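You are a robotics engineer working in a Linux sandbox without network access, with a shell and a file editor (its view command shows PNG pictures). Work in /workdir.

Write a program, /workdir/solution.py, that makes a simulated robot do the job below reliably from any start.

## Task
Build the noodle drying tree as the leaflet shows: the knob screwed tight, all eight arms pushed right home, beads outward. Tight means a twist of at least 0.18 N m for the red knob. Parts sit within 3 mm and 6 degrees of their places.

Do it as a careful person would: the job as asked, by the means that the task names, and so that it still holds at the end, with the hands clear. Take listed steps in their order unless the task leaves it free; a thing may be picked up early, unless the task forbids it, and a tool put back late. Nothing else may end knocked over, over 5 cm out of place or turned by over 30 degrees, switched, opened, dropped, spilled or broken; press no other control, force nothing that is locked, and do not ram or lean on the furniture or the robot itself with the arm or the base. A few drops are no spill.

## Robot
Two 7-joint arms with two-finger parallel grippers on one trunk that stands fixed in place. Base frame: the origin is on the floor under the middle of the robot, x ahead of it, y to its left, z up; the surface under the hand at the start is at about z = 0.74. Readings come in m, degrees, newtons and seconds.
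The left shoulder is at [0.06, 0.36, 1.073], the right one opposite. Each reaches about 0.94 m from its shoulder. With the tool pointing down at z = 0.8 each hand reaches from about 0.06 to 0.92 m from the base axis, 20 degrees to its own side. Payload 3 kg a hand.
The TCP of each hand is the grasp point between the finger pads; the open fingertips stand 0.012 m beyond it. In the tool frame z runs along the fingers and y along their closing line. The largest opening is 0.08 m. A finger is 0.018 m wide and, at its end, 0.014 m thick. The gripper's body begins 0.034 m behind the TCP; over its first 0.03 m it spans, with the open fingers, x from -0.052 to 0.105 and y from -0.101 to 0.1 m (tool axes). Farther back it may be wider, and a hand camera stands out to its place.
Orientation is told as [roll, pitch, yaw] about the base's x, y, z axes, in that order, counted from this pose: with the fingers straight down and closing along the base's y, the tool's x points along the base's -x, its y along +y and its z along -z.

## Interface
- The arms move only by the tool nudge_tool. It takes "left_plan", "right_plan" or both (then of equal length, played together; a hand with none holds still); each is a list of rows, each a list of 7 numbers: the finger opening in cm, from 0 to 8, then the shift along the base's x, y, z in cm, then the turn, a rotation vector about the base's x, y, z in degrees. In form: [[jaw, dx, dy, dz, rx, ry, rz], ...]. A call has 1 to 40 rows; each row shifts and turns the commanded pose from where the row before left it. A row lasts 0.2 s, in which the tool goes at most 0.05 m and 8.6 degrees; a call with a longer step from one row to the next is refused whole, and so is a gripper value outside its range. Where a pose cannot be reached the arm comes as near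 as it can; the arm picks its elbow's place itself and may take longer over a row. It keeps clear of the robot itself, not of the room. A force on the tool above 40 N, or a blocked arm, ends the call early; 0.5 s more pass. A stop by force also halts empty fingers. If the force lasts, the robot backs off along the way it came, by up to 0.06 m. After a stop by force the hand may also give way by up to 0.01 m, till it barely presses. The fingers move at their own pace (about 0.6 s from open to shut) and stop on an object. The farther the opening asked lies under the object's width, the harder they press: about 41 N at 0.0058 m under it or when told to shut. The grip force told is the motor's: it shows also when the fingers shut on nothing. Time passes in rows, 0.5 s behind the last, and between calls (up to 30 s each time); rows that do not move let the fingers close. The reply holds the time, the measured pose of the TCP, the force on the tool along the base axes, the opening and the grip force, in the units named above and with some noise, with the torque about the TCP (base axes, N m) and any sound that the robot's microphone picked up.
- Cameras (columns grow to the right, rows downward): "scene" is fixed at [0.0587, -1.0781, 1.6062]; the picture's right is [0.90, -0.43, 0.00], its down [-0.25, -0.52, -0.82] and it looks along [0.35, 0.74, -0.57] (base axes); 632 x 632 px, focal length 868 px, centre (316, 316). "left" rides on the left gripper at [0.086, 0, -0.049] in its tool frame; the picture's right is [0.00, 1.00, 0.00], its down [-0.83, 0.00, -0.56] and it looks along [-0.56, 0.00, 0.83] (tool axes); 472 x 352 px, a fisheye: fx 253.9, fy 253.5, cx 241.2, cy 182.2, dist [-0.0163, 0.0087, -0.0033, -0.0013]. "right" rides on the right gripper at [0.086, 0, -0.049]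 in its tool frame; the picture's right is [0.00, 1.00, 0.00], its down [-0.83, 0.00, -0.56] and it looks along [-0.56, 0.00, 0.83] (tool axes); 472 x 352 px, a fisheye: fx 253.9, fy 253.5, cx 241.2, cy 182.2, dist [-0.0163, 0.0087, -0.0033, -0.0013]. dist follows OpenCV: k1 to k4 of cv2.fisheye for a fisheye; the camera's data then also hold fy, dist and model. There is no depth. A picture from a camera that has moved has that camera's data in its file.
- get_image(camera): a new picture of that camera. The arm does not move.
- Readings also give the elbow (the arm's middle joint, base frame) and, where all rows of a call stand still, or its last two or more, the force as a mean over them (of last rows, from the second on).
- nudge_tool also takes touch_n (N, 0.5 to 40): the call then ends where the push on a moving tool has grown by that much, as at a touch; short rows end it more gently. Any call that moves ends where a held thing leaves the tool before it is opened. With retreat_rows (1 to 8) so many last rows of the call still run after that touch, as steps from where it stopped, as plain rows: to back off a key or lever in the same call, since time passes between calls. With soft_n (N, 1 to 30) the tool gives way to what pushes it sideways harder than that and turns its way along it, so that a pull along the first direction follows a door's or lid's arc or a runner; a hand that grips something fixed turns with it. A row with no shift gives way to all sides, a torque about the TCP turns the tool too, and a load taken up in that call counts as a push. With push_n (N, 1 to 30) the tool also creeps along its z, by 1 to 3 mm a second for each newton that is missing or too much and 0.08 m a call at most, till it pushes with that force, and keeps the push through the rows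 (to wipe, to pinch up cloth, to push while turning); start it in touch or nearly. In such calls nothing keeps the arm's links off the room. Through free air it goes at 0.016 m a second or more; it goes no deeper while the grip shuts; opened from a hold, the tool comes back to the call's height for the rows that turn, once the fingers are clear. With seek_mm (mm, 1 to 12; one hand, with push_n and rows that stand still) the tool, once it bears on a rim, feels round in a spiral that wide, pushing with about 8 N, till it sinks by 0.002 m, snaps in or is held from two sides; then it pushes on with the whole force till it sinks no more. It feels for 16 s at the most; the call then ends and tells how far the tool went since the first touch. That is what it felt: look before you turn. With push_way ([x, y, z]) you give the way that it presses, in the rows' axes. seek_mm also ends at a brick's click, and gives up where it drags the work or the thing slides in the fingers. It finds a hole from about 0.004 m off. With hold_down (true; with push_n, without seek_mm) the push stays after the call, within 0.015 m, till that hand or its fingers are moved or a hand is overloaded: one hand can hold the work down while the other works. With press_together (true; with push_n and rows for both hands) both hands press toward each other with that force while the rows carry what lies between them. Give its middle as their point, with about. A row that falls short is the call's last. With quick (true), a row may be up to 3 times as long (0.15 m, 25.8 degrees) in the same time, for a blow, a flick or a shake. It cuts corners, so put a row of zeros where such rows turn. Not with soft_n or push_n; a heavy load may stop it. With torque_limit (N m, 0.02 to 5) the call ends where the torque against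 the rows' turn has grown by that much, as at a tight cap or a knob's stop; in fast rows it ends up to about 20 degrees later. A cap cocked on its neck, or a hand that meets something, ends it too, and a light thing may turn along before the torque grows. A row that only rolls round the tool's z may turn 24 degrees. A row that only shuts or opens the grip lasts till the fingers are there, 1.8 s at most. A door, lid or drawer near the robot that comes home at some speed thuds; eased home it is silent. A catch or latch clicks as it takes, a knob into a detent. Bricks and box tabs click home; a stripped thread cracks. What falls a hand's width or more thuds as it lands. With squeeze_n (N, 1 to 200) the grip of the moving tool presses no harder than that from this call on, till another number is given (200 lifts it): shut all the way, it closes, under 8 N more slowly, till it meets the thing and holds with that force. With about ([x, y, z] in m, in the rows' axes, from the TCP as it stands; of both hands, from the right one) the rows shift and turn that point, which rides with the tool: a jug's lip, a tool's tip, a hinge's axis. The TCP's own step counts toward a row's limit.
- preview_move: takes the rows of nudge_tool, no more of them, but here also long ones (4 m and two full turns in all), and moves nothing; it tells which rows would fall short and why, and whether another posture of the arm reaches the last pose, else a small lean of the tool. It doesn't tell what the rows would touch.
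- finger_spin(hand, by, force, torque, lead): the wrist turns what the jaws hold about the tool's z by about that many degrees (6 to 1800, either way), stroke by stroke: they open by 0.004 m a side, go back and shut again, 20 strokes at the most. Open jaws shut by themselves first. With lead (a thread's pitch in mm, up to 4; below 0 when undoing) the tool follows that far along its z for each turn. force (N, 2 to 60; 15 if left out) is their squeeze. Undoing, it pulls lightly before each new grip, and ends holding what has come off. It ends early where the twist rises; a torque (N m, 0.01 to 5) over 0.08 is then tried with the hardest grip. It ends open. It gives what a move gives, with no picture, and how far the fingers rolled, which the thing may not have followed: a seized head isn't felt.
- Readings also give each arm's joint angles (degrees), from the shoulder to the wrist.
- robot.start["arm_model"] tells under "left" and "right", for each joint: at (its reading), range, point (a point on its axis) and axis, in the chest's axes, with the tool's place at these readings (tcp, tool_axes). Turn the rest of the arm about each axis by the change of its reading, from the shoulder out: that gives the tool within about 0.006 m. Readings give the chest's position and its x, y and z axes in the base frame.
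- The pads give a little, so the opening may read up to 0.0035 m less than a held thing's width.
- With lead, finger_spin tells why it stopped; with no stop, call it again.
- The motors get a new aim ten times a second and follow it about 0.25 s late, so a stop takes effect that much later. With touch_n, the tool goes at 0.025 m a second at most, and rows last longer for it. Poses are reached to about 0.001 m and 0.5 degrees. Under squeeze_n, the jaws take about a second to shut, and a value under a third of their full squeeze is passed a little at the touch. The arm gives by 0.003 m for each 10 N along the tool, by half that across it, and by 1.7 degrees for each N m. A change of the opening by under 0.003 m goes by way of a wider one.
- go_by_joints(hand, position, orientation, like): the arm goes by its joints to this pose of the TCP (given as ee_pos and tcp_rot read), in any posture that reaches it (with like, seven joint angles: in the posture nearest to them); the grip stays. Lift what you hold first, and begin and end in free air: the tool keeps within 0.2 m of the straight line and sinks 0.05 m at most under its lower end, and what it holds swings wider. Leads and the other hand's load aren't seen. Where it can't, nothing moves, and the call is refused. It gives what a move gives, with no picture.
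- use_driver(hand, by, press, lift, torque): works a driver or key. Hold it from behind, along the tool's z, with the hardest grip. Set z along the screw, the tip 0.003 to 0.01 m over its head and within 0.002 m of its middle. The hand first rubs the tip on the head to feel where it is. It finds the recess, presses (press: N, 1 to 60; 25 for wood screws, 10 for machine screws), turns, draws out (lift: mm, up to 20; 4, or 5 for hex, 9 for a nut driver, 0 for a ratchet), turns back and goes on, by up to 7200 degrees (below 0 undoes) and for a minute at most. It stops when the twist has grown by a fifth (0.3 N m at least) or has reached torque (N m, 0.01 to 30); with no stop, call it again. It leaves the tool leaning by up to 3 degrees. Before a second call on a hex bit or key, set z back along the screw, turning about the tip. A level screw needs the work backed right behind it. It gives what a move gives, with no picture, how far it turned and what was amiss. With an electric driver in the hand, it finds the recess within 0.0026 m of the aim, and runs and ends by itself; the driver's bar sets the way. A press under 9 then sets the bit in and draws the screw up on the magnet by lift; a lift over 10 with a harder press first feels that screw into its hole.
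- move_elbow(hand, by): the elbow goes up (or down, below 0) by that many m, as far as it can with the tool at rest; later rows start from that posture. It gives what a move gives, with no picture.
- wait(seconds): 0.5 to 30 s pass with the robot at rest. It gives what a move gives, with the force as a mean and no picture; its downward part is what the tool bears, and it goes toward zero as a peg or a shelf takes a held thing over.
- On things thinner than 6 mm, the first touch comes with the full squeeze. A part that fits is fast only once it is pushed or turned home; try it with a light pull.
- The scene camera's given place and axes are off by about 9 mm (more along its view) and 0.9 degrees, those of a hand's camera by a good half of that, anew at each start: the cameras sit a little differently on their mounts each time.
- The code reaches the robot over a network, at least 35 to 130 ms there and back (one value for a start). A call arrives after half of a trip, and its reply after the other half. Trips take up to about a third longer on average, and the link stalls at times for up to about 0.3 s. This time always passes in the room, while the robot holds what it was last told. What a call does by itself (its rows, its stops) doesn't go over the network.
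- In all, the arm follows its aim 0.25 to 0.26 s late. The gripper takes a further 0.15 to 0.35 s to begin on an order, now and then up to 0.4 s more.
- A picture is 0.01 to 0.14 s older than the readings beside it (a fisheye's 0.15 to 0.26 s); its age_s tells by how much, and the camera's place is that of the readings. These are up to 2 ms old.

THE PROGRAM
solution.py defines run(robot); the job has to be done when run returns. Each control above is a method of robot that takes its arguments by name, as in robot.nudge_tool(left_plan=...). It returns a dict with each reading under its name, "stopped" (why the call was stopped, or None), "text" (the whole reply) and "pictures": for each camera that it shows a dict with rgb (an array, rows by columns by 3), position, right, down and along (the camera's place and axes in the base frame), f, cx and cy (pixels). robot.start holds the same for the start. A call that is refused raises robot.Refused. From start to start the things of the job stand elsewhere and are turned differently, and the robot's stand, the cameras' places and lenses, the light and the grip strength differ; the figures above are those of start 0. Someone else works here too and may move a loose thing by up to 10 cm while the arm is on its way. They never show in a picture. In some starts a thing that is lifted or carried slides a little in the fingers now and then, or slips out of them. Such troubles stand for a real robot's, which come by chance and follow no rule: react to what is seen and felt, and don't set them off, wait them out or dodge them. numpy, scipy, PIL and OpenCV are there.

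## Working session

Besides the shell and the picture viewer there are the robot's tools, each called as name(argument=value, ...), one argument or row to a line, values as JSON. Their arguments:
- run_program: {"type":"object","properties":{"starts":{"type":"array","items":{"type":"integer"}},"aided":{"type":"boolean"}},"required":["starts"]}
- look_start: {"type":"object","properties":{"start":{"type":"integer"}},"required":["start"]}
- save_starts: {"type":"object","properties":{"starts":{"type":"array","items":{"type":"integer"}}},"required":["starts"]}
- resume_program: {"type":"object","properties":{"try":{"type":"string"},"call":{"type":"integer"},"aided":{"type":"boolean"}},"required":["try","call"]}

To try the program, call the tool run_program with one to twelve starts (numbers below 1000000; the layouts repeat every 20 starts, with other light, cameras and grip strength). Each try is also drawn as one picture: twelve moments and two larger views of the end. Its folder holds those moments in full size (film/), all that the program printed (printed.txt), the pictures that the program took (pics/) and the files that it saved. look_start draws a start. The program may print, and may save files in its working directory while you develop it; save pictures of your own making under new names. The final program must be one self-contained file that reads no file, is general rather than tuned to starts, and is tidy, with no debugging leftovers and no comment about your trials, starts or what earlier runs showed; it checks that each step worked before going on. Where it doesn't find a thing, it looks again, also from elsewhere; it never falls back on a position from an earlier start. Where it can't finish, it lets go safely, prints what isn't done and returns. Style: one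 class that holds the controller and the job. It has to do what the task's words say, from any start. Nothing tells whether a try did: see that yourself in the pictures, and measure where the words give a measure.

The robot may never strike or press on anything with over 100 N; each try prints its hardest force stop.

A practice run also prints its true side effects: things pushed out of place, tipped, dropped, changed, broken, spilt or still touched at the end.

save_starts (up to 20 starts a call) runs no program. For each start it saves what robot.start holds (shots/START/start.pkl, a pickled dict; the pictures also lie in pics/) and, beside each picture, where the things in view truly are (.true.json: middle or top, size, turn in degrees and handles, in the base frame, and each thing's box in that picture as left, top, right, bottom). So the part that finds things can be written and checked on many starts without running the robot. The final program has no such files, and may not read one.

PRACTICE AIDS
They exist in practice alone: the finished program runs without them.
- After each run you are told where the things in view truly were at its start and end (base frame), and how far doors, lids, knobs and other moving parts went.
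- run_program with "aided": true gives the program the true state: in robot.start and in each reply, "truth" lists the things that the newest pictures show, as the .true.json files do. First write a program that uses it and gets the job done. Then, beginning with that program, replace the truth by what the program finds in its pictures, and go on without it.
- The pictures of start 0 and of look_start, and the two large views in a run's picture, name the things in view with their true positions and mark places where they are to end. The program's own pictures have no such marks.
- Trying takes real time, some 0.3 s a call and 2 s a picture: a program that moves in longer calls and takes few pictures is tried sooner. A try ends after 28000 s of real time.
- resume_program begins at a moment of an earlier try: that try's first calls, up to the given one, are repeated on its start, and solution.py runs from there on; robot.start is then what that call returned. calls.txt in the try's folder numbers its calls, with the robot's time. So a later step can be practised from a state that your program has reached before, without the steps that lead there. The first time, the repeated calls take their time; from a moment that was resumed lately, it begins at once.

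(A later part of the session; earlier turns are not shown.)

```bash
cd /workdir; cat dev/hooks.py dev/r2.py dev/r3.py dev/mk.sh dev/ed.py dev/tr.sh dev/off.py dev/rv.py dev/lv.py; ls runs; ls runs/021 runs/021/* | head -80
```

```text
# ---- development hooks
import pickle as _pk, time as _tm, traceback as _tb, os as _os
np.set_printoptions(linewidth=200, suppress=True, precision=2)
_LOG = open('trace.txt', 'w'); _N = [0, 0]
def dbg(*a): print(*a, file=_LOG, flush=True)
def _p(M):
    M = np.asarray(M); return f"{np.round(M[:3,3]*1000,1)}z{np.round(M[:3,2],3)}x{heading(M[:3,0]):.1f}"
class Proxy:
    def __init__(s, robot): s._r = robot; s.start = robot.start; s.Refused = robot.Refused; s.st = dict(robot.start); s.truth = {}
    def __getattr__(s, name):
        f = getattr(s._r, name)
        def g(**k):
            _N[0] += 1
            o = f(**k)
            if name == 'get_image':
                _N[1] += 1; c = k['camera']; s.truth = o.get('truth') or []
                _pk.dump(dict(cam=c, pic=o['pictures'][c], read={a: b for a, b in s.st.items() if a not in ('pictures', 'truth', 'arm_model')}, truth=o.get('truth')), open(f'v{_N[1]:03d}.pkl', 'wb'))
                near = ''
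                if s.truth and s.st[c + '_grip_width'] < 0.04:
                    T = move(s.st[c + '_ee_pos']); T[:3, :3] = Rotation.from_euler('xyz', s.st[c + '_tcp_rot'], degrees=True).as_matrix(); T = T @ DOWN
                    t = min(s.truth, key=lambda t: norm(np.array(t['centre']) - T[:3, 3])); near = f"{t['name']} in tool {apply(inv(T), t['centre'])*1000} tilt {t['tilt']}"
                hub = [t for t in s.truth if t['name'] == 'green hub' and t['centre'][2] > .95]
                if hub: near += f" TRUE hub {np.array(hub[0]['centre'][:2])*1000} {hub[0]['yaw']} " + ' '.join(f"{round((heading(np.subtract(t['centre'],hub[0]['centre'])) + 6) / 45) % 8}:{norm(np.subtract(t['centre'], hub[0]['centre'])[:2])*1000-83:.1f}/{t['tilt']-90}" for t in s.truth if t['name'] == 'drying arm' and .95 < t['centre'][2] < .975)
                dbg(f'  #{_N[0]} picture {_N[1]} {c}', near)
            else:
                s.st.update(o)
                h = k.get('hand') or ('left' if 'left_plan' in k else 'right' if 'right_plan' in k else None)
                extra = {a: b for a, b in o.items() if not a.startswith(('left_', 'right_', 'chest', 'truth', 'pictures', 'text', 'time_s', 'stopped')) and 'allow' not in a}
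                if h or extra: h = h or 'right'; dbg(f"  #{_N[0]} t{o['time_s']:.0f} {name[:6]} {h[0]} n{len(k.get(h+'_plan',[]))} p{np.array(s.st[h+'_ee_pos'])*1000} F{s.st[h+'_contact_force']} w{s.st[h+'_grip_width']} q{np.round(s.st[h+'_joint angles']).astype(int)}", {a: b for a, b in k.items() if 'plan' not in a and a not in ('hand','like','position','orientation')} or '', (o['stopped'] or '').split('; the comm')[0].replace('the force on the tool changed by as much as was asked','touch').replace('stopped in ',''), extra or '')
            return o
        return g
def _wrap(name, show):
    f = getattr(TreeBuilder, name, None)
    if f is None: return
    def g(self, *a, **k):
        t = _tm.process_time()
        try: r = f(self, *a, **k)
        except Exception as e:
            dbg('!!', name, repr(e)); raise
        m = show(self, r, *a, **k)
        if m: dbg(name, m, f'({_tm.process_time()-t:.1f}s)')
        return r
    setattr(TreeBuilder, name, g)
def _fit(r): return f"sup {r.support:.2f} sh{r.shares[:3]} sc {r.scatter:.2f} d{r.values}"
_wrap('route_costs', lambda s, r, h, routes: f"{h[0]} n{len(routes)} worst {r[0][r[1].argmin()]:.1f} cost {r[1].min():.1f}" if len(routes) > 3 and (r[0][r[1].argmin()] > 2 or len(routes) > 20) else None)
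_wrap('candidates', lambda s, r, kind, v: f"{kind} {np.array([x[0] for x in r[:11]])}")
_wrap('refine', lambda s, r, kind, pose, views, spread, *a, **k: f"{kind} {_fit(r)} {_p(r.pose)}" if spread != (0.3, 0.1, 0.1, 15) and spread[0] != 8 else None)
_wrap('calibrate', lambda s, r, f: f"foot {_p(s.foot)} " + ' '.join(f"{h} {(inv(CAMERA_MOUNT)@s.mount[h])[:3,3]*1000}{rotvec(inv(CAMERA_MOUNT)@s.mount[h])}" for h in HANDS))
_wrap('map_scenery', lambda s, r, v: f"{len(s.scenery)}")
def _save(b, name):
    _pk.dump({k: v for k, v in b.__dict__.items() if k not in ('robot', 'state')}, open(name + '.pkl', 'wb'))
_fo = fit_outline; _last = [None]
def fit_outline(*a, **k):
    r = _fo(*a, **k); _last[0] = r; return r
_wrap('see_foot', lambda s, r, v: f"{r}")
_wrap('see_fitted', lambda s, r, kind, v: f"{kind} {r} {_fit(_last[0])} hub {_p(s.hub())}")
_wrap('see_knob', lambda s, r, v: f"{r}")
def _rel(s, hole, pose):
    d = inv(s.hub() @ hole_pose(hole)) @ pose; return f"rel {d[:3,3]*1000} {rotvec(d)[:2]}"
_wrap('see_arm', lambda s, r, hole, v: f"{hole} " + ('None' if r is None else _rel(s, hole, r)))
_ml = TreeBuilder.measure_load
def _measure_load(s, view):
    l = s.load[view.hand]; old = l.pose.copy(); _pk.dump(dict(kind=l.kind, pose=old, post=s.post, fitted=s.fitted, filled=s.filled), open(f'l{_N[1]:03d}.pkl', 'wb'))
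    first = [None]; n = [0]
    global fit_outline
    keep = fit_outline
    def spy(*a, **k):
        r = keep(*a, **k); first[0] = first[0] or r; n[0] += 1; return r
    fit_outline = spy
    try: _ml(s, view)
    finally:
        fit_outline = keep; d = inv(PADS) @ l.pose @ inv(old) @ PADS
        dbg('measure_load', l.kind, f"n{n[0]} first sup {first[0].support:.2f} sh{first[0].shares[:2]} sc {first[0].scatter:.2f} change {d[:3,3]*1000}{rotvec(d)}")
TreeBuilder.measure_load = _measure_load
_wrap('choose_grip', lambda s, r, kind, pose: f"{kind} {r[0]} grip {_p(r[1])} seat {heading(r[2][:3,0]):.0f}")
_wrap('plan_arm', lambda s, r, rods: f"{r.hand} hole {r.hole} rod {r.rod} grip {[i for i,g in enumerate(GRIPS['arm']) if g[1] is r.grip]} rolls {r.pick_roll} {r.put_roll} cost {r.cost:.1f}")
_wrap('shortfall', lambda s, r, *a: f"{r*1000:.1f}")
_wrap('review', lambda s, r: f"{s.fitted} {s.tight} {s.filled}")
_wrap('screw_down', lambda s, r, h: f"{r} {s.state[h+'_wrist_torque']}")
_wrap('fit_upright', lambda s, r, kind: _save(s, kind) or f"DONE {kind} call {_N[0]}")
_wrap('fit_knob', lambda s, r: _save(s, 'knob') or f"DONE knob call {_N[0]}")
_wrap('fit_arm', lambda s, r: _save(s, f'arm{len(s.filled)}') or f"DONE arm {len(s.filled)} call {_N[0]}")
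_wrap('take_stock', lambda s, r: _save(s, 'stock') or f"DONE stock call {_N[0]}")
def _resume(robot, path):
    b = TreeBuilder.__new__(TreeBuilder); b.__dict__.update(_pk.load(open(path, 'rb'))); b.robot = Proxy(robot); b.state = _pk.load(open(path + '.state', 'rb')); b.robot.st.update(b.state); return b
def _save(b, name):
    _pk.dump({k: v for k, v in b.__dict__.items() if k not in ('robot', 'state')}, open(name + '.pkl', 'wb'))
    _pk.dump({k: v for k, v in b.state.items() if k not in ('pictures', 'truth')}, open(name + '.pkl.state', 'wb'))
def run(robot):
    b=TreeBuilder(Proxy(robot))
    try:
        b.take_stock(); b.fit_upright('post'); b.fit_upright('hub'); b.fit_knob()
        while len(b.filled)<8: b.fit_arm()
        b.review()
    except Exception as e: dbg(_tb.format_exc()); print('FAILED',e)
def run(robot):
    b=_resume(robot,'/workdir/runs/017_start0/hub.pkl'); _save(b,'stock')
    b.state.update(robot.start); b.robot.st.update(robot.start); b.aim={h:b.tool(h) for h in HANDS}; b.fitted.append('knob'); b.tight=True; b.loose['knob']=[]
    try:
        while len(b.filled)<8: b.fit_arm()
        b.review()
    except Exception as e: dbg(_tb.format_exc()); print('FAILED',e)
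#!/bin/bash
cd /workdir; cat src/a_geom.py src/b_vision.py src/c_class.py $(ls src/d_*.py 2>/dev/null) dev/hooks.py dev/$1.py > solution.py; python3 -c "exec(open('/workdir/solution.py').read().split('# ---- development hooks')[0])"
def sub(path, old, new):
    s=open(path).read(); assert s.count(old)==1, (path, old, s.count(old)); open(path,'w').write(s.replace(old,new))
A='/workdir/src/a_geom.py'; B='/workdir/src/b_vision.py'; C='/workdir/src/c_class.py'; D='/workdir/src/d_job.py'; H='/workdir/dev/hooks.py'
#!/bin/bash
# tr.sh run from [n]
sed -n "/$2/,\$p" /workdir/runs/$1/trace.txt | grep -v -E '^\s+(File|b\.|self|\^|~|hand|r =|try|raise|return)' | sed -e 's/nudge_ //; s/  */ /g; s/ q\[[^]]*\]//' | cut -c1-170 | head -${3:-60}
import sys,pickle,time,glob
exec(open('/workdir/src/a_geom.py').read()+open('/workdir/src/b_vision.py').read()+open('/workdir/src/c_class.py').read()+''.join(open(f).read() for f in sorted(glob.glob('/workdir/src/d_*.py'))))
sys.path.insert(0,'/workdir/dev')
from show import sheet
np.set_printoptions(linewidth=200,suppress=True,precision=2)
LAY=pickle.load(open('/workdir/dev/lay.pkl','rb'))
def tool(r,h):
    M=move(r[h+'_ee_pos']); M[:3,:3]=Rotation.from_euler('xyz',r[h+'_tcp_rot'],degrees=True).as_matrix(); return M@DOWN
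def mkview(l,mount=CAMERA_MOUNT):
    p,h,r=l['pic'],l['cam'],l['read']
    lens=SimpleNamespace(focal=np.array([p['f'],p['fy']]),centre=np.array([p['cx'],p['cy']]),dist=np.array(p['dist']))
    rgb=p['rgb'].astype(np.float32); m=(rgb[...,2]>1.25*rgb[...,0])&(rgb[...,2]>1.08*rgb[...,1])&(rgb.sum(2)>100)
    if m.mean()>.05: rgb=rgb*(TABLE_COLOUR/np.median(rgb[m],0)).astype(np.float32)
    clear=clear_pixels(lens,rgb.shape[:2],mount,r[h+'_grip_width'])
    return SimpleNamespace(hand=h,tool=tool(r,h),lens=lens,rgb=rgb,tints=tints(rgb),clear=clear,well_clear=cv2.erode(clear,np.ones((19,19))))
def truth(i):
    D=LAY[i]; out={}
    for k,n in dict(foot='marble foot',hub='green hub',knob='red knob').items(): x=D[n][0]; out[k]=[move(*x['centre'][:2],.74)@yawed(x['yaw'])]
    x=D['square post'][0]; out['post']=[move(x['centre'])@yawed(x['yaw']+180)@LYING@move(0,0,-.1155)]
    out['arm']=[move(x['centre'])@yawed(x['yaw']+90)@LYING@move(0,0,-.069) for x in D['drying arm']]
    return out
def overlay(view,items,g=.75):
    im=(255*(np.clip(view.rgb,0,255)/255)**g*(.6+.4*view.clear[...,None])).astype(np.uint8); im=cv2.resize(im,None,fx=2,fy=2,interpolation=cv2.INTER_CUBIC)
    for shape,pose in items:
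        for q in outline(shape,pose,view)[1]: cv2.circle(im,tuple(np.round(((q+.5)*2-.5)*8).astype(int).tolist()),7,(255,255,0),-1,cv2.LINE_AA,3)
    return im

def builder(path):
    b=TreeBuilder.__new__(TreeBuilder); b.__dict__.update(pickle.load(open(path,'rb'))); return b
def vload(run,n,b):
    l=pickle.load(open(f'/workdir/runs/{run}/v{n:03d}.pkl','rb')); v=mkview(l,b.mount[l['cam']]); v.raw=l; return v
def P(M): return f"{np.round(M[:3,3]*1000,1)}z{np.round(M[:3,2],3)}x{heading(M[:3,0]):.1f}"
def F(r): return f"sup {r.support:.2f} sh{r.shares} sc {r.scatter:.2f} d{r.values}"
def crop(im,view,point,half=110):
    q=(project(view.lens,point[None])[0]*2).astype(int); im=np.pad(im,((half,half),(half,half),(0,0))); q=np.clip(q,0,[943,703]); return im[q[1]:q[1]+2*half,q[0]:q[0]+2*half]
exec(open('/workdir/dev/off.py').read())
# usage: rv.py run state nums... : tree overlays
run=sys.argv[1]; b=builder(f'runs/{run}/{sys.argv[2]}.pkl'); ims=[]
vs=[vload(run,int(n),b) for n in sys.argv[3:]]
print(b.see_fitted('hub',vs),P(b.hub()))
fit=b.refine("knob", b.post@SEATS['knob'] @ move(0, 0, THREAD_TRAVEL / 2), vs, (0.7, 4, 2, 1)); print(F(fit),P(fit.pose))
arms={h:b.see_arm(h,vs) for h in range(8)}
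for v in vs:
    c=inv(b.camera(v)); items=[(FITTED_SHAPES['hub'],c@b.hub()),(FITTED_SHAPES['knob'],c@fit.pose)]+[(FITTED_SHAPES['arm'],c@p) for p in arms.values() if p is not None]
    ims.append(overlay(v,items))
sheet(ims,'dev/a.png',2,.8)
exec(open('/workdir/dev/off.py').read())
# usage: lv.py run nums... : in-hand overlays
run=sys.argv[1]; b=builder(f'runs/{run}/stock.pkl'); ims=[]
import os
for n in map(int,sys.argv[2:]):
    v=vload(run,n,b); items=[]; c=inv(b.camera(v))
    if os.path.exists(f'runs/{run}/l{n:03d}.pkl'):
        L=pickle.load(open(f'runs/{run}/l{n:03d}.pkl','rb')); b.load[v.hand]=SimpleNamespace(kind=L['kind'],pose=L['pose'])
        try: b.measure_load(v)
        except RuntimeError as e: print(e)
        items=[(SHAPES[L['kind']],c@v.tool@b.load[v.hand].pose)]
        k=L['fitted'][:2][-1] if L['fitted'] else None
        items.append((FITTED_SHAPES[k],c@L['post']@SEATS[k]) if k else (SHAPES['foot'],c@b.foot))
    im=overlay(v,items); cv2.putText(im,str(n),(8,24),0,.8,(0,255,255),2); ims.append(im)
sheet(ims,'dev/a.png',2 if len(ims)<5 else 3,.8 if len(ims)<5 else .55)
002_start0
003_start0
004_start0
005_start0
006_start0
007_start0
008_start0
009_start0
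010_start0
011_start0
012_start0
013_start0
014_start0
014_start1
014_start10
014_start11
014_start2
014_start3
014_start4
014_start5
014_start6
014_start7
014_start8
014_start9
015_start0
016_start0
017_start0
018_start0
019_start0
020_start0
021_start0ls: cannot access 'runs/021': No such file or directory
ls: cannot access 'runs/021/*': No such file or directory
```

```bash
cd /workdir; ls runs/021_start0 | tr '\n' ' '; dev/tr.sh 021_start0 'plan_arm' 75
```

```text
arm1.pkl arm1.pkl.state arm2.pkl arm2.pkl.state arm3.pkl arm3.pkl.state arm4.pkl arm4.pkl.state arm5.pkl arm5.pkl.state arm6.pkl arm6.pkl.state arm7.pkl arm7.pkl.state arm8.pkl arm8.pkl.state calls.txt film film.png l002.pkl l003.pkl l007.pkl l008.pkl l012.pkl l013.pkl l017.pkl l018.pkl l023.pkl l024.pkl l028.pkl l029.pkl l033.pkl l034.pkl l038.pkl l039.pkl pics printed.txt solution.py stock.pkl stock.pkl.state trace.txt v001.pkl v002.pkl v003.pkl v004.pkl v005.pkl v006.pkl v007.pkl v008.pkl v009.pkl v010.pkl v011.pkl v012.pkl v013.pkl v014.pkl v015.pkl v016.pkl v017.pkl v018.pkl v019.pkl v020.pkl v021.pkl v022.pkl v023.pkl v024.pkl v025.pkl v026.pkl v027.pkl v028.pkl v029.pkl v030.pkl v031.pkl v032.pkl v033.pkl v034.pkl v035.pkl v036.pkl v037.pkl v038.pkl v039.pkl v040.pkl v041.pkl v042.pkl v043.pkl v044.pkl v045.pkl plan_arm right hole 0 rod 0 grip [0] rolls 0 0 cost 0.0 (8.1s)
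 #1 t515 r n31 p[ 348.2 -259.3 826.2] F[-0.3, 0.7, 0.6] w0.0221 
 #3 picture 1 right drying arm in tool [-10.44 -0.84 63.41] tilt 90 TRUE hub [531. -43.] 83.0 
refine arm sup 0.93 sh[0.93 0.91] sc 0.25 d[ 0.4 0.12 0.02 0. -0. 0.08] [ 276. -294.6 762.6]z[0.9 0.44 0. ]x22.8 (0.0s)
 #4 t518 r n8 p[ 349. -258.5 793. ] F[1.0, 0.0, 0.1] w0.0221 {'touch_n': 6} 
 #5 t519 r n2 p[ 349.1 -258.4 794.2] F[0.4, 0.2, 0.5] w0.0221 
 #6 t522 r n9 p[ 348.8 -258.4 766.6] F[0.4, -0.1, 0.0] w0.0221 {'touch_n': 5} 
 #7 t524 r n4 p[ 348.8 -258.4 766.6] F[0.3, 0.7, 0.6] w0.0089 
 #8 t526 r n7 p[ 348.7 -258.5 806.6] F[-0.2, -0.6, -0.5] w0.0089 
 #9 t530 r n21 p[ 663.6 -52.4 1041.2] F[0.9, -0.6, -0.7] w0.0089 
 #11 picture 2 right drying arm in tool [10.61 -0.36 7.4 ] tilt 90 TRUE hub [531. -43.] 83.0 
measure_load arm n1 first sup 0.97 sh[0.97 nan] sc 0.18 change [ 0.34 -0.08 0.08][-0.03 -0.11 0.09]
see_fitted hub True sup 0.84 sh[0.84] sc 0.36 d[ 0. 0. -0. -0.08 0.03 0. ] hub [530.9 -43.2 949.7]z[0. 0. 1.]x-3.8 (0.0s)
 #12 t536 r n17 p[663.5 -52.2 966. ] F[0.8, 0.3, -0.5] w0.0089 {'touch_n': 5} 
 #14 picture 3 right drying arm in tool [10.74 0.45 7.45] tilt 90 TRUE hub [531. -43.] 83.0 0:37.3/0
measure_load arm n1 first sup 1.00 sh[ 1. nan] sc 0.12 change [-0.17 -0.03 -0.04][ 0.01 -0.29 -0.03]
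see_fitted hub True sup 0.98 sh[0.98] sc 0.19 d[-0. -0. 0. 0.15 -0.09 -0. ] hub [530.6 -43.6 949.7]z[-0. -0. 1.]x-7.4 (0.0s)
 #15 t538 r n4 p[654.8 -60.1 966.7] F[0.1, 0.2, -0.4] w0.0089 {'touch_n': 6} 
 #16 t539 r n2 p[656. -59.7 966.9] F[-0.1, 0.1, -0.4] w0.0089 
shortfall 30.9 (0.0s)
 #17 t546 r n40 p[620. -54.8 967.1] F[2.5, -0.2, -0.5] w0.0089 {'touch_n': 3.5} row 31 (right hand): touch 
shortfall -5.4 (0.0s)
 #19 picture 4 right drying arm in tool [11.13 0.06 7.42] tilt 90 TRUE hub [525. -43.] 84.0 0:-0.4/0
see_fitted hub True sup 0.84 sh[0.84] sc 0.43 d[-0.02 -0. 0.01 0.09 -1.58 -0. ] hub [525.5 -43.3 949.6]z[-0.03 -0. 1. ]x-7.4 (0.0s)
shortfall -0.0 (0.0s)
shortfall -5.5 (0.0s)
 #20 t549 r n5 p[623. -54.6 966.4] F[-0.4, -0.9, -0.7] w0.0089 
 #21 t550 r n4 p[623. -54.6 966.3] F[0.7, -0.2, 0.3] w0.0218 
 #22 t552 r n7 p[ 640.6 -57.2 1013.3] F[0.5, -1.0, 0.7] w0.0218 
 #24 picture 5 right drying arm in tool [ 8.03 0.61 58.74] tilt 92 TRUE hub [531. -43.] 84.0 0:-0.4/2
see_fitted hub True sup 0.90 sh[0.9] sc 0.44 d[ 0. 0. -0.01 -0.08 -0.12 0. ] hub [530.3 -43.3 949.7]z[-0. -0. 1.]x-7.4 (0.0s)
see_arm 0 rel [-0.04 0.51 -1.37] [-0.4 1.29] (0.1s)
fit_arm DONE arm 1 call 24 (9.2s)
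plan_arm left hole 1 rod 0 grip [0] rolls 0 0 cost 0.0 (6.1s)
 #25 t564 r n16 p[ 361. -496.9 1138.5] F[0.0, -0.4, 0.6] w0.0218 
 #26 t570 l n29 p[ 331. -223.7 826.8] F[0.1, -0.2, 0.0] w0.022 
 #28 picture 6 left drying arm in tool [-10.12 -0. 64.27] tilt 90 TRUE hub [531. -43.] 84.0 0:-0.4/2
refine arm sup 0.92 sh[0.93 0.83] sc 0.40 d[ 0.14 -0.16 0.02 0. -0. 0.07] [ 258.1 -259.1 762.5]z[0.9 0.44 0. ]x26.1 (0.0s)
 #29 t574 l n8 p[ 330.1 -223.8 794.8] F[1.1, -0.5, -0.7] w0.022 {'touch_n': 6} 
 #30 t574 l n2 p[ 332.5 -223.1 794.7] F[0.3, 1.0, -0.1] w0.022 
 #31 t575 l n2 p[ 330.7 -223.7 794.1] F[0.4, -0.2, 0.7] w0.022 
 #32 t578 l n9 p[ 331.2 -222.6 766.1] F[-0.3, 0.0, -0.1] w0.022 {'touch_n': 5} 
 #33 t580 l n4 p[ 331.2 -222.6 766.1] F[-0.1, 0.1, -0.4] w0.009 
 #34 t582 l n7 p[ 331.5 -222.4 805.6] F[0.7, 0.2, 0.2] w0.009 
 #35 t588 l n27 p[ 634.9 37.4 1041.5] F[0.3, -0.2, 0.7] w0.009 
 #37 picture 7 left drying arm in tool [10.36 0.16 7.41] tilt 90 TRUE hub [531. -43.] 84.0 0:-0.4/2
measure_load arm n1 first sup 0.99 sh[0.99 nan] sc 0.16 change [-0.11 -0.05 -0.56][-0.03 0.1 0.09]
see_fitted hub True sup 0.70 sh[0.7] sc 0.66 d[-0. -0. 0. 0.17 0.02 -0. ] hub [530.2 -43.9 949.7]z[-0. -0. 1.]x-7.4 (0.0s)
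 #38 t593 l n17 p[635.8 37.8 966.9] F[-0.2, 0.4, -0.2] w0.009 {'touch_n': 5} 
 #40 picture 8 left drying arm in tool [10.73 -0.16 7.12] tilt 90 TRUE hub [531. -43.] 84.0 1:36.8/0 0:-0.4/2
measure_load arm n1 first sup 0.96 sh[0.96 nan] sc 0.23 change [-0.13 -0.07 -0.53][-0. -0.18 0.01]
see_fitted hub True sup 0.71 sh[0.71] sc 0.53 d[-0. -0. -0. -0.06 0.03 0. ] hub [530.3 -43.7 949.7]z[-0. -0. 1.]x-6.4 (0.0s)
 #41 t595 l n3 p[629.4 35.7 965.9] F[-0.8, -0.2, 0.9] w0.009 {'touch_n': 6} 
 #42 t596 l n2 p[628.1 35.3 965.9] F[0.2, 0.2, 0.3] w0.009 
shortfall 30.7 (0.0s)
 #43 t602 l n40 p[601.4 14.1 966.8] F[0.2, 0.3, 0.9] w0.009 {'touch_n': 3.5} row 29 (left hand): touch 
shortfall -3.4 (0.0s)
 #46 picture 9 left drying arm in tool [10.51 0.18 7.55] tilt 90 TRUE hub [528. -45.] 84.0 1:-0.5/0 0:-0.4/2
see_fitted hub True sup 0.80 sh[0.8] sc 0.52 d[-0.01 -0. -0.01 0.57 -0.71 -0. ] hub [527.8 -45.2 949.6]z[-0.02 -0.01 1. ]x-6.4 (0.0s)
shortfall 0.4 (0.0s)
shortfall -2.7 (0.0s)
 #47 t606 l n2 p[602.6 16. 966.3] F[0.7, 0.5, 2.9] w0.009 
 #48 t608 l n4 p[602.6 16. 965.3] F[0.1, 0.0, -0.2] w0.0221 
 #49 t610 l n7 p[ 616.2 26.5 1012.6] F[-0.3, -0.4, 0.8] w0.0221 
 #51 picture 10 left drying arm in tool [ 8.32 -0.05 57.78] tilt 92 TRUE hub [531. -43.] 84.0 1:-0.5/2 0:-0.4/2
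see_fitted hub True sup 0.88 sh[0.88] sc 0.37 d[ 0. 0. -0.01 -0.02 0.04 -0. ] hub [530.5 -43.6 949.7]z[-0. -0. 1.]x-6.4 (0.0s)
see_arm 1 rel [-0.07 0.24 -1.37] [-0.33 1.35] (0.1s)
fit_arm DONE arm 2 call 51 (7.1s)
plan_arm left hole 2 rod 0 grip [0] rolls 0 0 cost 0.0 (6.5s)
 #52 t623 l n27 p[ 366.8 -292.6 824.2] F[0.6, -0.2, 0.2] w0.0221 
 #54 picture 11 left drying arm in tool [-7.77 0.74 62.38] tilt 90 TRUE hub [531. -43.] 84.0 1:-0.5/2 0:-0.4/2
refine arm sup 0.91 sh[0.93 0.8 ] sc 0.29 d[-0.45 1.12 0.03 0. -0. 0.19] [ 291.9 -327.9 762.6]z[0.9 0.44 0. ]x22.6 (0.0s)
 #55 t627 l n8 p[ 365.4 -290.8 792.6] F[0.1, -0.6, 0.1] w0.0221 {'touch_n': 6} 
 #56 t628 l n2 p[ 364.6 -292.5 794.1] F[-0.1, 0.3, 0.3] w0.0221 
 #57 t630 l n9 p[ 364.5 -292. 766.3] F[0.0, -0.2, 0.6] w0.0221 {'touch_n': 5} 
```

```bash
cd /workdir; tail -22 runs/021_start0/trace.txt | cut -c1-260; cat runs/021_start0/printed.txt | head -30; cat dev/show.py
```

```text
  #213 t933 nudge_ r n6 p[ 551.5  -39.1 1103.2] F[-0.3, -0.3, 0.7] w0.08 q[ -34   54   95   97  -47   94 -116]   
  #215 picture 42 right  TRUE hub [531. -43.] 84.0 5:1.0/2 3:0.7/2 6:0.4/2 7:0.1/2 1:-0.5/2 0:-0.4/2 2:-0.5/2 4:0.3/2
  #216 t942 nudge_ r n32 p[ 510.5  -33.3 1102.9] F[-0.2, 0.2, 0.6] w0.08 q[-65   1 103 114 -10  65  88]   
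  #218 picture 43 right  TRUE hub [531. -43.] 84.0 5:1.0/2 3:0.7/2 6:0.4/2 7:0.1/2 1:-0.5/2 0:-0.4/2 2:-0.5/2 4:0.3/2
  #219 t946 nudge_ r n15 p[ 562.8  -19.2 1136.8] F[0.0, 0.7, -0.8] w0.08 q[-108  -33  127   73   18  104  -23]   
  #221 picture 44 right  TRUE hub [531. -43.] 84.0 5:1.0/2 3:0.7/2 6:0.4/2 7:0.1/2 1:-0.5/2 0:-0.4/2 2:-0.5/2 4:0.3/2
  #222 t951 nudge_ r n11 p[ 534.7  -44.  1132.4] F[-0.7, 0.1, -1.2] w0.08 q[-94  -5 127 106  -1  73 -71]   
  #224 picture 45 right  TRUE hub [531. -43.] 84.0 5:1.0/2 3:0.7/2 6:0.4/2 7:0.1/2 1:-0.5/2 0:-0.4/2 2:-0.5/2 4:0.3/2
refine foot sup 0.46 sh[0.54 0.27 0.08] sc 1.28 d[-0.1  -0.41  0.   -0.    0.    0.05] [530.7 -43.6 739.8]z[0. 0. 1.]x-5.7 (0.3s)
see_foot True (0.3s)
see_fitted hub True sup 0.68 sh[0.68] sc 0.56 d[-0.    0.   -0.    0.05 -0.05  0.  ] hub [530.6 -43.5 949.6]z[-0. -0.  1.]x-5.0 (0.1s)
refine knob sup 0.94 sh[0.94] sc 0.20 d[ 0.18  0.44 -2.64 -0.38 -0.24 -0.  ] [530.7 -43.2 988. ]z[-0.01  0.01  1.  ]x-5.0 (0.1s)
see_knob 0.0003602723963594956 (0.1s)
see_arm 0 rel [-0.32  0.35 -1.68] [2.21 1.65] (0.3s)
see_arm 1 rel [-0.2  -0.1   3.44] [1.28 1.88] (0.3s)
see_arm 2 rel [-0.43 -0.17 -0.79] [1.42 2.02] (0.3s)
see_arm 3 rel [-0.27  0.05 -2.56] [0.4  1.12] (0.3s)
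see_arm 4 rel [-0.3  -0.48 -0.22] [0.02 1.77] (0.3s)
see_arm 5 rel [-0.5  -0.17 -0.59] [1.88 1.73] (0.3s)
see_arm 6 rel [-0.31 -0.4  -1.08] [0.13 1.68] (0.3s)
see_arm 7 rel [-0.55 -0.58 -0.68] [-0.12  1.79] (0.3s)
review ['post', 'hub', 'knob'] True {0, 1, 2, 3, 4, 5, 6, 7} (3.5s)
import sys, pickle, numpy as np, cv2
from PIL import Image
def sheet(ims,out,cols=2,scale=2):
    ims=[cv2.resize(i,None,fx=scale,fy=scale,interpolation=cv2.INTER_CUBIC) if scale!=1 else i for i in ims]
    H=max(i.shape[0] for i in ims);W=max(i.shape[1] for i in ims)
    rows=(len(ims)+cols-1)//cols
    S=np.zeros((rows*H,cols*W,3),np.uint8)
    for k,i in enumerate(ims):
        S[k//cols*H:k//cols*H+i.shape[0],k%cols*W:k%cols*W+i.shape[1]]=i
    Image.fromarray(S).save(out)
if __name__=='__main__':
    L=pickle.load(open(sys.argv[1]+'/log.pkl','rb'))
    tags=sys.argv[4:]
    ims=[]
    for t in tags:
        for k,l in enumerate(L):
            if l['tag']==t or str(k)==t:
                im=l['pic']['rgb'].copy()
                if t.startswith('leaf'): im=np.ascontiguousarray(im[::-1,::-1])
                cv2.putText(im,f"{k} {l['tag']}",(4,14),0,0.45,(255,255,0),1)
                ims.append(im)
    sheet(ims,'dev/a.png',int(sys.argv[2]),float(sys.argv[3]))
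```

View /workdir/runs/021_start0/film.png

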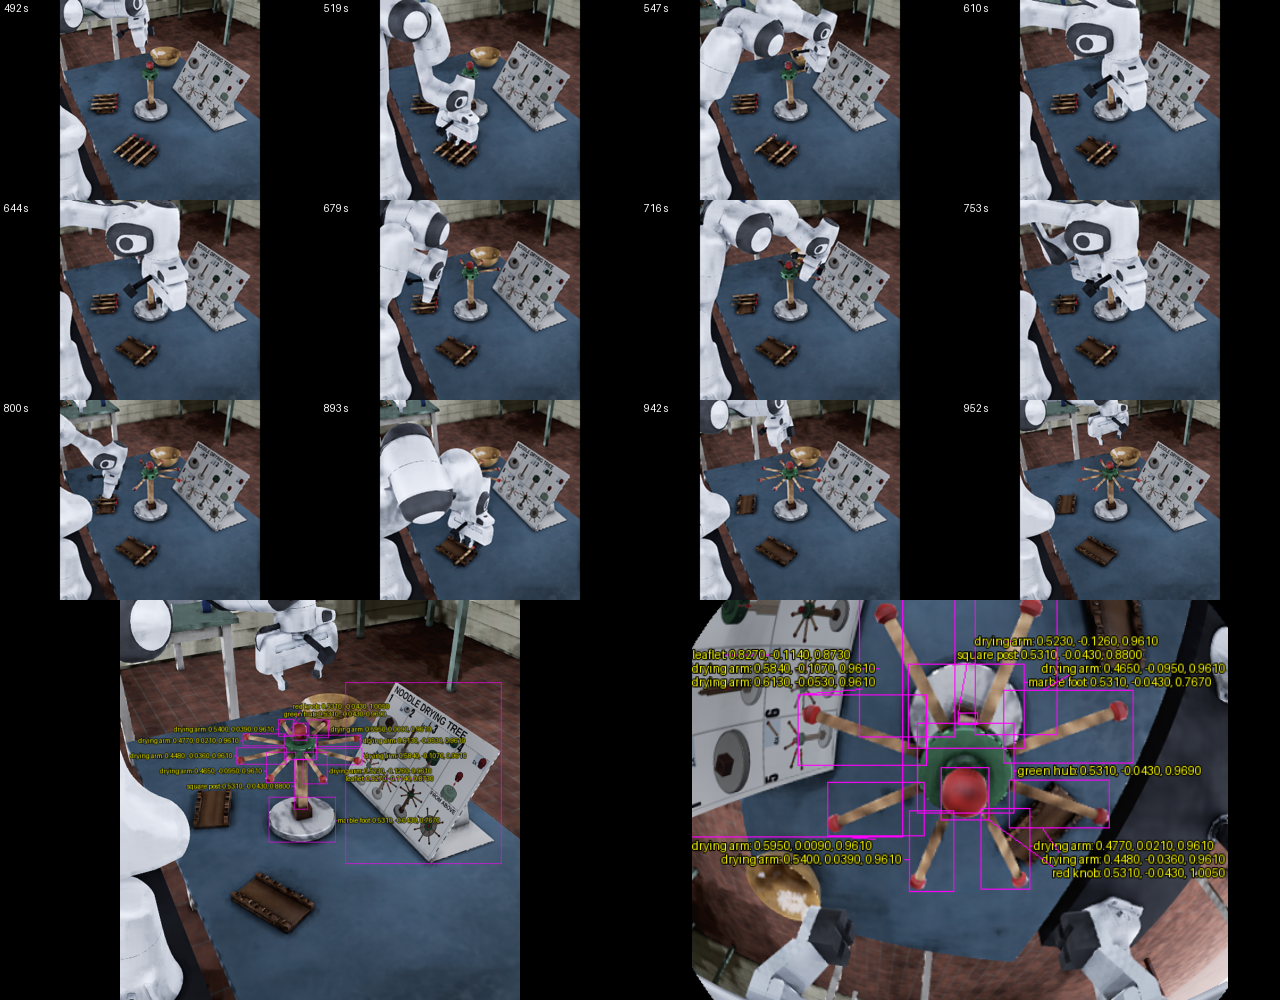

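```bash
cd /workdir; python3 -c "
import json
d=json.load(open('start0/pics/000_scene.true.json')) if __import__('os').path.exists('start0/pics/000_scene.true.json') else json.load(open('shots/0/pics/000_scene.true.json'))
print(json.dumps(d)[:2500])
"; ls start0/pics shots/0 shots/0/pics; ls dev/*.png
```

```text
{"time_s": 0.0, "things": [{"name": "marble foot", "centre": [0.531, -0.043, 0.767], "size": [0.17, 0.17, 0.055], "yaw": 174.0, "tilt": 0, "foot_top_z": [0.74, 0.795], "box": [235, 310, 340, 382]}, {"name": "square post", "centre": [0.568, 0.242, 0.752], "size": [0.024, 0.024, 0.231], "yaw": 84.0, "tilt": 90, "foot_top_z": [0.74, 0.764], "box": [218, 225, 261, 291]}, {"name": "green hub", "centre": [0.52, -0.394, 0.759], "size": [0.076, 0.076, 0.038], "yaw": 91.0, "tilt": 0, "foot_top_z": [0.74, 0.778], "box": [364, 462, 422, 517]}, {"name": "drying arm", "centre": [0.359, 0.17, 0.763], "size": [0.017, 0.017, 0.138], "yaw": -111.0, "tilt": 90, "foot_top_z": [0.753, 0.773], "box": [104, 294, 185, 306]}, {"name": "drying arm", "centre": [0.344, 0.133, 0.763], "size": [0.017, 0.017, 0.138], "yaw": -111.0, "tilt": 90, "foot_top_z": [0.753, 0.773], "box": [101, 307, 184, 320]}, {"name": "drying arm", "centre": [0.331, 0.097, 0.763], "size": [0.017, 0.017, 0.138], "yaw": -111.0, "tilt": 90, "foot_top_z": [0.753, 0.773], "box": [99, 320, 184, 333]}, {"name": "drying arm", "centre": [0.317, 0.062, 0.763], "size": [0.017, 0.017, 0.138], "yaw": -111.0, "tilt": 90, "foot_top_z": [0.753, 0.773], "box": [96, 334, 183, 347]}, {"name": "drying arm", "centre": [0.32, -0.229, 0.763], "size": [0.017, 0.017, 0.138], "yaw": -64.0, "tilt": 90, "foot_top_z": [0.753, 0.773], "box": [168, 423, 242, 485]}, {"name": "drying arm", "centre": [0.338, -0.265, 0.763], "size": [0.017, 0.017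, 0.138], "yaw": -64.0, "tilt": 90, "foot_top_z": [0.753, 0.773], "box": [190, 434, 263, 498]}, {"name": "drying arm", "centre": [0.354, -0.299, 0.763], "size": [0.017, 0.017, 0.138], "yaw": -64.0, "tilt": 90, "foot_top_z": [0.753, 0.773], "box": [211, 446, 284, 512]}, {"name": "drying arm", "centre": [0.37, -0.331, 0.763], "size": [0.017, 0.017, 0.138], "yaw": -64.0, "tilt": 90, "foot_top_z": [0.753, 0.773], "box": [232, 457, 305, 525]}, {"name": "red knob", "centre": [0.644, -0.41, 0.757], "size": [0.032, 0.032, 0.034], "yaw": -47.0, "tilt": 0, "foot_top_z": [0.74, 0.774], "box": [466, 451, 490, 480]}, {"name": "notched rest", "centre": [0.343, 0.114, 0.751], "size": [0.16, 0.09, 0.023], "yaw": -111.0, "tilt": 0, "foot_top_z": [0.74, 0.763], "box": [116, 295, 176, 362]}, {"name": "notched rest", "centre": [0.351, -0.278, 0.751], "size": [0.16, 0.09, 0.023], "yaw": -64.0, "tilt": 0, "foot_top_z": [0.74, 0.763], "box": [176, 430, 308, 528]}, {"name": "leaflet", "centre": [0.827, -0.114, 0.873], "size":
shots/0:
pics
start.pkl

shots/0/pics:
000_left.json
000_left.png
000_left.true.json
000_right.json
000_right.png
000_right.true.json
000_scene.json
000_scene.png
000_scene.true.json

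start0/pics:
000_left.json
000_left.png
000_right.json
000_right.png
000_scene.json
000_scene.png
dev/a.png
dev/b.png
dev/m0.png
dev/m12.png
dev/m18.png
dev/m6.png
```

```bash
cd /workdir; python3 - <<'E'
import pickle,glob
for f in sorted(glob.glob('runs/0*/log.pkl')):
    L=pickle.load(open(f,'rb')); print(f,[l['tag'] for l in L][:40])
E
```

```text
runs/002_start0/log.pkl ['leaf1', 'leaf2', 'leaf3', 'leaf4', 'foot', 'foot2', 'hub', 'hub2', 'hub3', 'knob', 'knob2', 'rest', 'rest2', 'post', 'post2', '']
runs/003_start0/log.pkl ['hub', 'hub', 'hub', 'hub', 'hub', 'hub', 'hub', 'knob', 'knob', 'foot', 'foot', 'foot', 'rest', 'rest', 'post', 'post', 'post', 'post', 'post', 'foot', 'foot', 'foot']
runs/004_start0/log.pkl ['hand', 'hand', 'hand', 'hand', 'hand']
runs/005_start0/log.pkl ['post grip', 'post up', 'post over', 'truth', 'truth', 'truth', 'truth', 'truth', 'post in']
runs/006_start0/log.pkl ['hover', 'hover', 'post grip', 'post up', 'post over', 'truth', 'truth', 'truth', 'truth', 'truth', 'post in']
runs/007_start0/log.pkl ['truth', 'truth', 'hub grip', 'hub up', 'hub over', 'truth', 'truth', 'hub on', 'truth', 'hub left', 'truth', 'knob grip', 'knob up', 'knob over', 'truth', 'truth']
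runs/008_start0/log.pkl ['truth', 'truth', 'truth', 'truth', 'truth']
runs/009_start0/log.pkl ['truth', 'truth', 'truth', 'done']
runs/010_start0/log.pkl ['truth', 'arm grip', 'arm up', 'arm front', 'truth', 'arm in', 'truth']
runs/011_start0/log.pkl ['t', 's', 't', 's', 't', 's', 't', 's', 't', 's', 't', 's']
runs/012_start0/log.pkl ['s', 's', 's', 'back', 's', 's', 's', 's', 's', 's', 's', 's', 's', 's', 's']
runs/013_start0/log.pkl ['s', 's', 's', 's', 's', 's', 's', 's', 's', 's', 's', 's', 's', 's', 'after', 'after']
runs/014_start0/log.pkl ['survey', 'survey', 'survey', 'survey', 'scene']
runs/014_start1/log.pkl ['survey', 'survey', 'survey', 'survey', 'scene']
runs/014_start10/log.pkl ['survey', 'survey', 'survey', 'survey', 'scene']
runs/014_start11/log.pkl ['survey', 'survey', 'survey', 'survey', 'scene']
runs/014_start2/log.pkl ['survey', 'survey', 'survey', 'survey', 'scene']
runs/014_start3/log.pkl ['survey', 'survey', 'survey', 'survey', 'scene']
runs/014_start4/log.pkl ['survey', 'survey', 'survey', 'survey', 'scene']
runs/014_start5/log.pkl ['survey', 'survey', 'survey', 'survey', 'scene']
runs/014_start6/log.pkl ['survey', 'survey', 'survey', 'survey', 'scene']
runs/014_start7/log.pkl ['survey', 'survey', 'survey', 'survey', 'scene']
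runs/014_start8/log.pkl ['survey', 'survey', 'survey', 'survey', 'scene']
runs/014_start9/log.pkl ['survey', 'survey', 'survey', 'survey', 'scene']
```

```bash
cd /workdir; python3 dev/show.py runs/002_start0 2 1.4 leaf1 leaf2 leaf3 leaf4; dev/tr.sh 012_start0 . 5 2>/dev/null; cat runs/012_start0/printed.txt | cut -c1-200 | head -30;  cat runs/013_start0/printed.txt | cut -c1-200 | head -30
```

```text
384 go r p[0.5952, -0.125, 0.9653] e[ 0.7 -0.5 -0.6][0. 0. 0.] F[-0.32, 0.5, -1.56] T[-0.07, -0.08, 0.05] w0.0089 g40.7  
    arm-hub 15.0 hub 5.8 2 arm [0.586, -0.114, 0.963] 90 [0.953, 0.973]
386 go r p[0.5974, -0.1272, 0.965] e[ 0.5  0.4 -0.9][-0.2  0.2  0.1] F[-0.93, 0.55, -2.55] T[-0.13, -0.13, 0.03] w0.0089 g41.2  
    arm-hub 18.4 hub 5.8 2 arm [0.589, -0.116, 0.963] 90 [0.952, 0.973]
389 go r p[0.5921, -0.1208, 0.9654] e[ 0.7 -0.3 -0.5][0.1 0.4 0. ] F[0.0, -0.04, 0.05] T[-0.02, 0.01, -0.02] w0.0089 g41.0  
    arm-hub 15.0 hub 0.8 0 arm [0.583, -0.11, 0.963] 90 [0.953, 0.973]
391 go l p[0.4601, 0.0446, 1.0195] e[-2.4  0.3  2.5][-0.   0.   0.3] F[0.2, 0.5, -0.1] T[-0.01, 0.02, -0.02] w0.0002 g30.0  
393 go l p[0.4927, 0.0052, 0.9661] e[-0.5  0.3 -0.9][-0.   0.  -0.1] F[1.1, 0.4, 0.0] T[-0.01, -0.01, 0.0] w0.0002 g29.2  
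395 go l p[0.4985, -0.0036, 0.9671] e[-0.9 -0.6  0.1][-0.   0.  -0.1] F[0.3, -0.2, -0.8] T[0.04, 0.0, 0.02] w0.0002 g29.4  
    arm-hub 15.0 hub 0.8 0 arm [0.583, -0.11, 0.963] 90 [0.953, 0.973]
397 go r p[0.5912, -0.1198, 0.9654] e[ 1.  -0.9 -0.5][0.1 0.4 0.1] F[0.64, -1.47, 0.01] T[0.03, -0.03, 0.0] w0.0089 g41.3  
      left [-0.92, 1.09, -0.57]
    arm-hub 14.2 hub 0.8 0 arm [0.583, -0.109, 0.963] 90 [0.953, 0.973]
398 go r p[0.5909, -0.1194, 0.9653] e[ 2.  -2.  -0.6][0.1 0.4 0. ] F[2.15, -3.24, -0.24] T[0.0, -0.02, 0.02] w0.0089 g40.3  
      left [-2.43, 3.05, -1.03]
400 go r p[0.5901, -0.1187, 0.9658] e[ 2.4 -2.9 -0.1][ 0.   0.3 -0.1] F[3.71, -5.14, -0.29] T[-0.02, 0.0, 0.02] w0.0089 g40.7  
      left [-3.71, 4.97, -0.22]
    arm-hub 13.6 hub -1.4 0 arm [0.581, -0.107, 0.963] 90 [0.953, 0.973]
401 go r p[0.5891, -0.118, 0.966] e[ 2.6 -3.8  0.1][-0.   0.2 -0.2] F[5.4, -6.25, -0.76] T[-0.07, -0.06, 0.01] w0.0089 g41.1  
      left [-4.96, 6.47, -0.27]
402 go r p[0.5887, -0.1171, 0.9665] e[ 3.5 -4.5  0.6][-0.1  0.1 -0.2] F[6.34, -8.12, -0.92] T[-0.09, -0.1, 0.01] w0.0089 g41.5  
      left [-6.1, 7.7, 0.19]
    arm-hub 14.4 hub -3.6 1 arm [0.58, -0.106, 0.964] 90 [0.954, 0.974]
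404 go r p[0.5881, -0.1164, 0.9664] e[ 4.1 -5.3  0.5][-0.1  0.1 -0.4] F[8.26, -9.77, -0.14] T[-0.07, -0.02, -0.03] w0.0089 g41.0  
      left [-7.89, 9.56, 0.21]
405 go r p[0.5877, -0.1155, 0.9667] e[ 4.9 -6.   0.8][-0.1  0.1 -0.4] F[9.41, -11.82, -0.35] T[-0.11, -0.05, 0.03] w0.0089 g41.4  
      left [-9.29, 10.92, 0.4]
    arm-hub 13.6 hub -5.0 2 arm [0.579, -0.104, 0.964] 90 [0.954, 0.975]
407 go r p[0.5872, -0.1148, 0.9668] e[ 5.7 -6.9  0.9][-0.2 -0.  -0.5] F[10.82, -13.34, -1.14] T[-0.12, -0.08, 0.0] w0.0089 g40.3  
      left [-10.4, 11.72, 0.13]
385 go r p[0.5962, -0.1265, 0.965] e[ 0.5 -0.5 -0.9][0.1 0.1 0. ] F[-0.25, 0.48, -0.82] T[-0.03, -0.05, 0.05] w0.0089 g40.7  
    arm-hub 17.2 hub 5.8 2 arm [0.587, -0.116, 0.963] 90 [0.952, 0.973]
387 go r p[0.5914, -0.1198, 0.9656] e[ 0.6 -0.1 -0.3][0.1 0.1 0. ] F[-0.04, 0.06, -0.56] T[-0.04, -0.01, 0.03] w0.0089 g41.3  
    arm-hub 15.6 hub -0.7 0 arm [0.583, -0.109, 0.963] 90 [0.953, 0.974]
389 go l p[0.4633, 0.0438, 1.0149] e[ 0.8 -0.5 -2.1][0.1 0.2 0. ] F[-0.3, 0.0, 0.0] T[0.0, -0.03, 0.01] w0.0 g29.5  
392 go l p[0.4922, 0.0054, 0.9679] e[-1.   0.5  0.9][0.1 0.2 0. ] F[-1.1, -0.1, -0.2] T[0.02, 0.03, 0.01] w0.0 g29.4  
393 go l p[0.4983, -0.0023, 0.9668] e[-1.1  0.7 -0.2][0.1 0.2 0. ] F[-0.5, -0.1, -1.2] T[0.02, 0.02, 0.01] w0.0 g29.8  
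    arm-hub 14.2 hub 0.8 0 arm [0.583, -0.109, 0.963] 90 [0.953, 0.973]
395 both r p[0.5915, -0.1207, 0.9658] e[ 0.7 -1.  -0.1][ 0.  -0.  -0.1] F[2.27, -3.33, -0.2] T[-0.06, -0.03, 0.0] w0.0089 g40.8  
[-2.53, 3.53, 0.28]  the tool's z of: [60.0, -300.0]
right joints allow a turn about the tool's z of: [60.0, -320.0]
chest position: [0.0001, 0.0002, 1.073]
chest axes: [[1.0, 0.0, 0.0], [0.0, 1.0, 0.0], [0.0, 0.0, 1.0]]
    arm-hub 13.6 hub 1.4 0 arm [0.583, -0.109, 0.963] 90 [0.953, 0.974]
396 both r p[0.5911, -0.1206, 0.966] e[ 0.3 -0.9  0.1][-0.1 -0.1 -0.2] F[4.8, -6.62, -1.17] T[-0.04, -0.03, 0.02] w0.0089 g40.5  
[-4.86, 6.85, 0.96] 
398 both r p[0.5911, -0.1207, 0.9661] e[ 0.3 -1.   0.2][-0.2 -0.1 -0.4] F[7.19, -9.14, -1.94] T[-0.11, -0.07, -0.01] w0.0089 g41.4  
[-7.96, 9.37, 2.52] 
    arm-hub 13.6 hub 1.4 0 arm [0.583, -0.109, 0.964] 90 [0.953, 0.974]
399 both r p[0.591, -0.1208, 0.9663] e[ 0.2 -1.1  0.4][-0.3 -0.3 -0.5] F[9.91, -11.96, -2.55] T[-0.13, -0.13, -0.02] w0.0089 g41.3  
[-10.2, 12.83, 1.08] 
400 both r p[0.5908, -0.1205, 0.9664] e[ 0.  -0.8  0.5][-0.3 -0.4 -0.6] F[12.21, -15.05, -2.72] T[-0.12, -0.15, -0.02] w0.0089 g41.1  
[-12.95, 15.75, 4.27] 
    arm-hub 13.6 hub 0.8 0 arm [0.582, -0.109, 0.964] 89 [0.953, 0.975]
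402 both r p[0.5912, -0.1206, 0.9663] e[ 0.4 -0.9  0.4][-0.3 -0.4 -0.7] F[13.95, -18.07, -2.15] T[-0.12, -0.07, -0.01] w0.0089 g40.8  
[-15.17, 19.41, 3.85] 
403 both r p[0.5908, -0.1202, 0.9674] e[ 0.  -0.5  1.5][-0.3 -0.5 -0.8] F[15.92, -20.68, -3.05] T[-0.09, -0.08, -0.03] w0.0089 g40.9  
[-18.26, 22.76, 6.64] 
    arm-hub 13.6 hub 1.4 0 arm [0.583, -0.109, 0.965] 88 [0.952, 0.977]
405 both r p[0.5898, -0.1189, 0.9678] e[-1.   0.8  1.9][-0.3 -0.5 -1. ] F[17.43, -20.94, -2.71] T[-0.1, -0.07, -0.07] w0.0089 g41.0  
```

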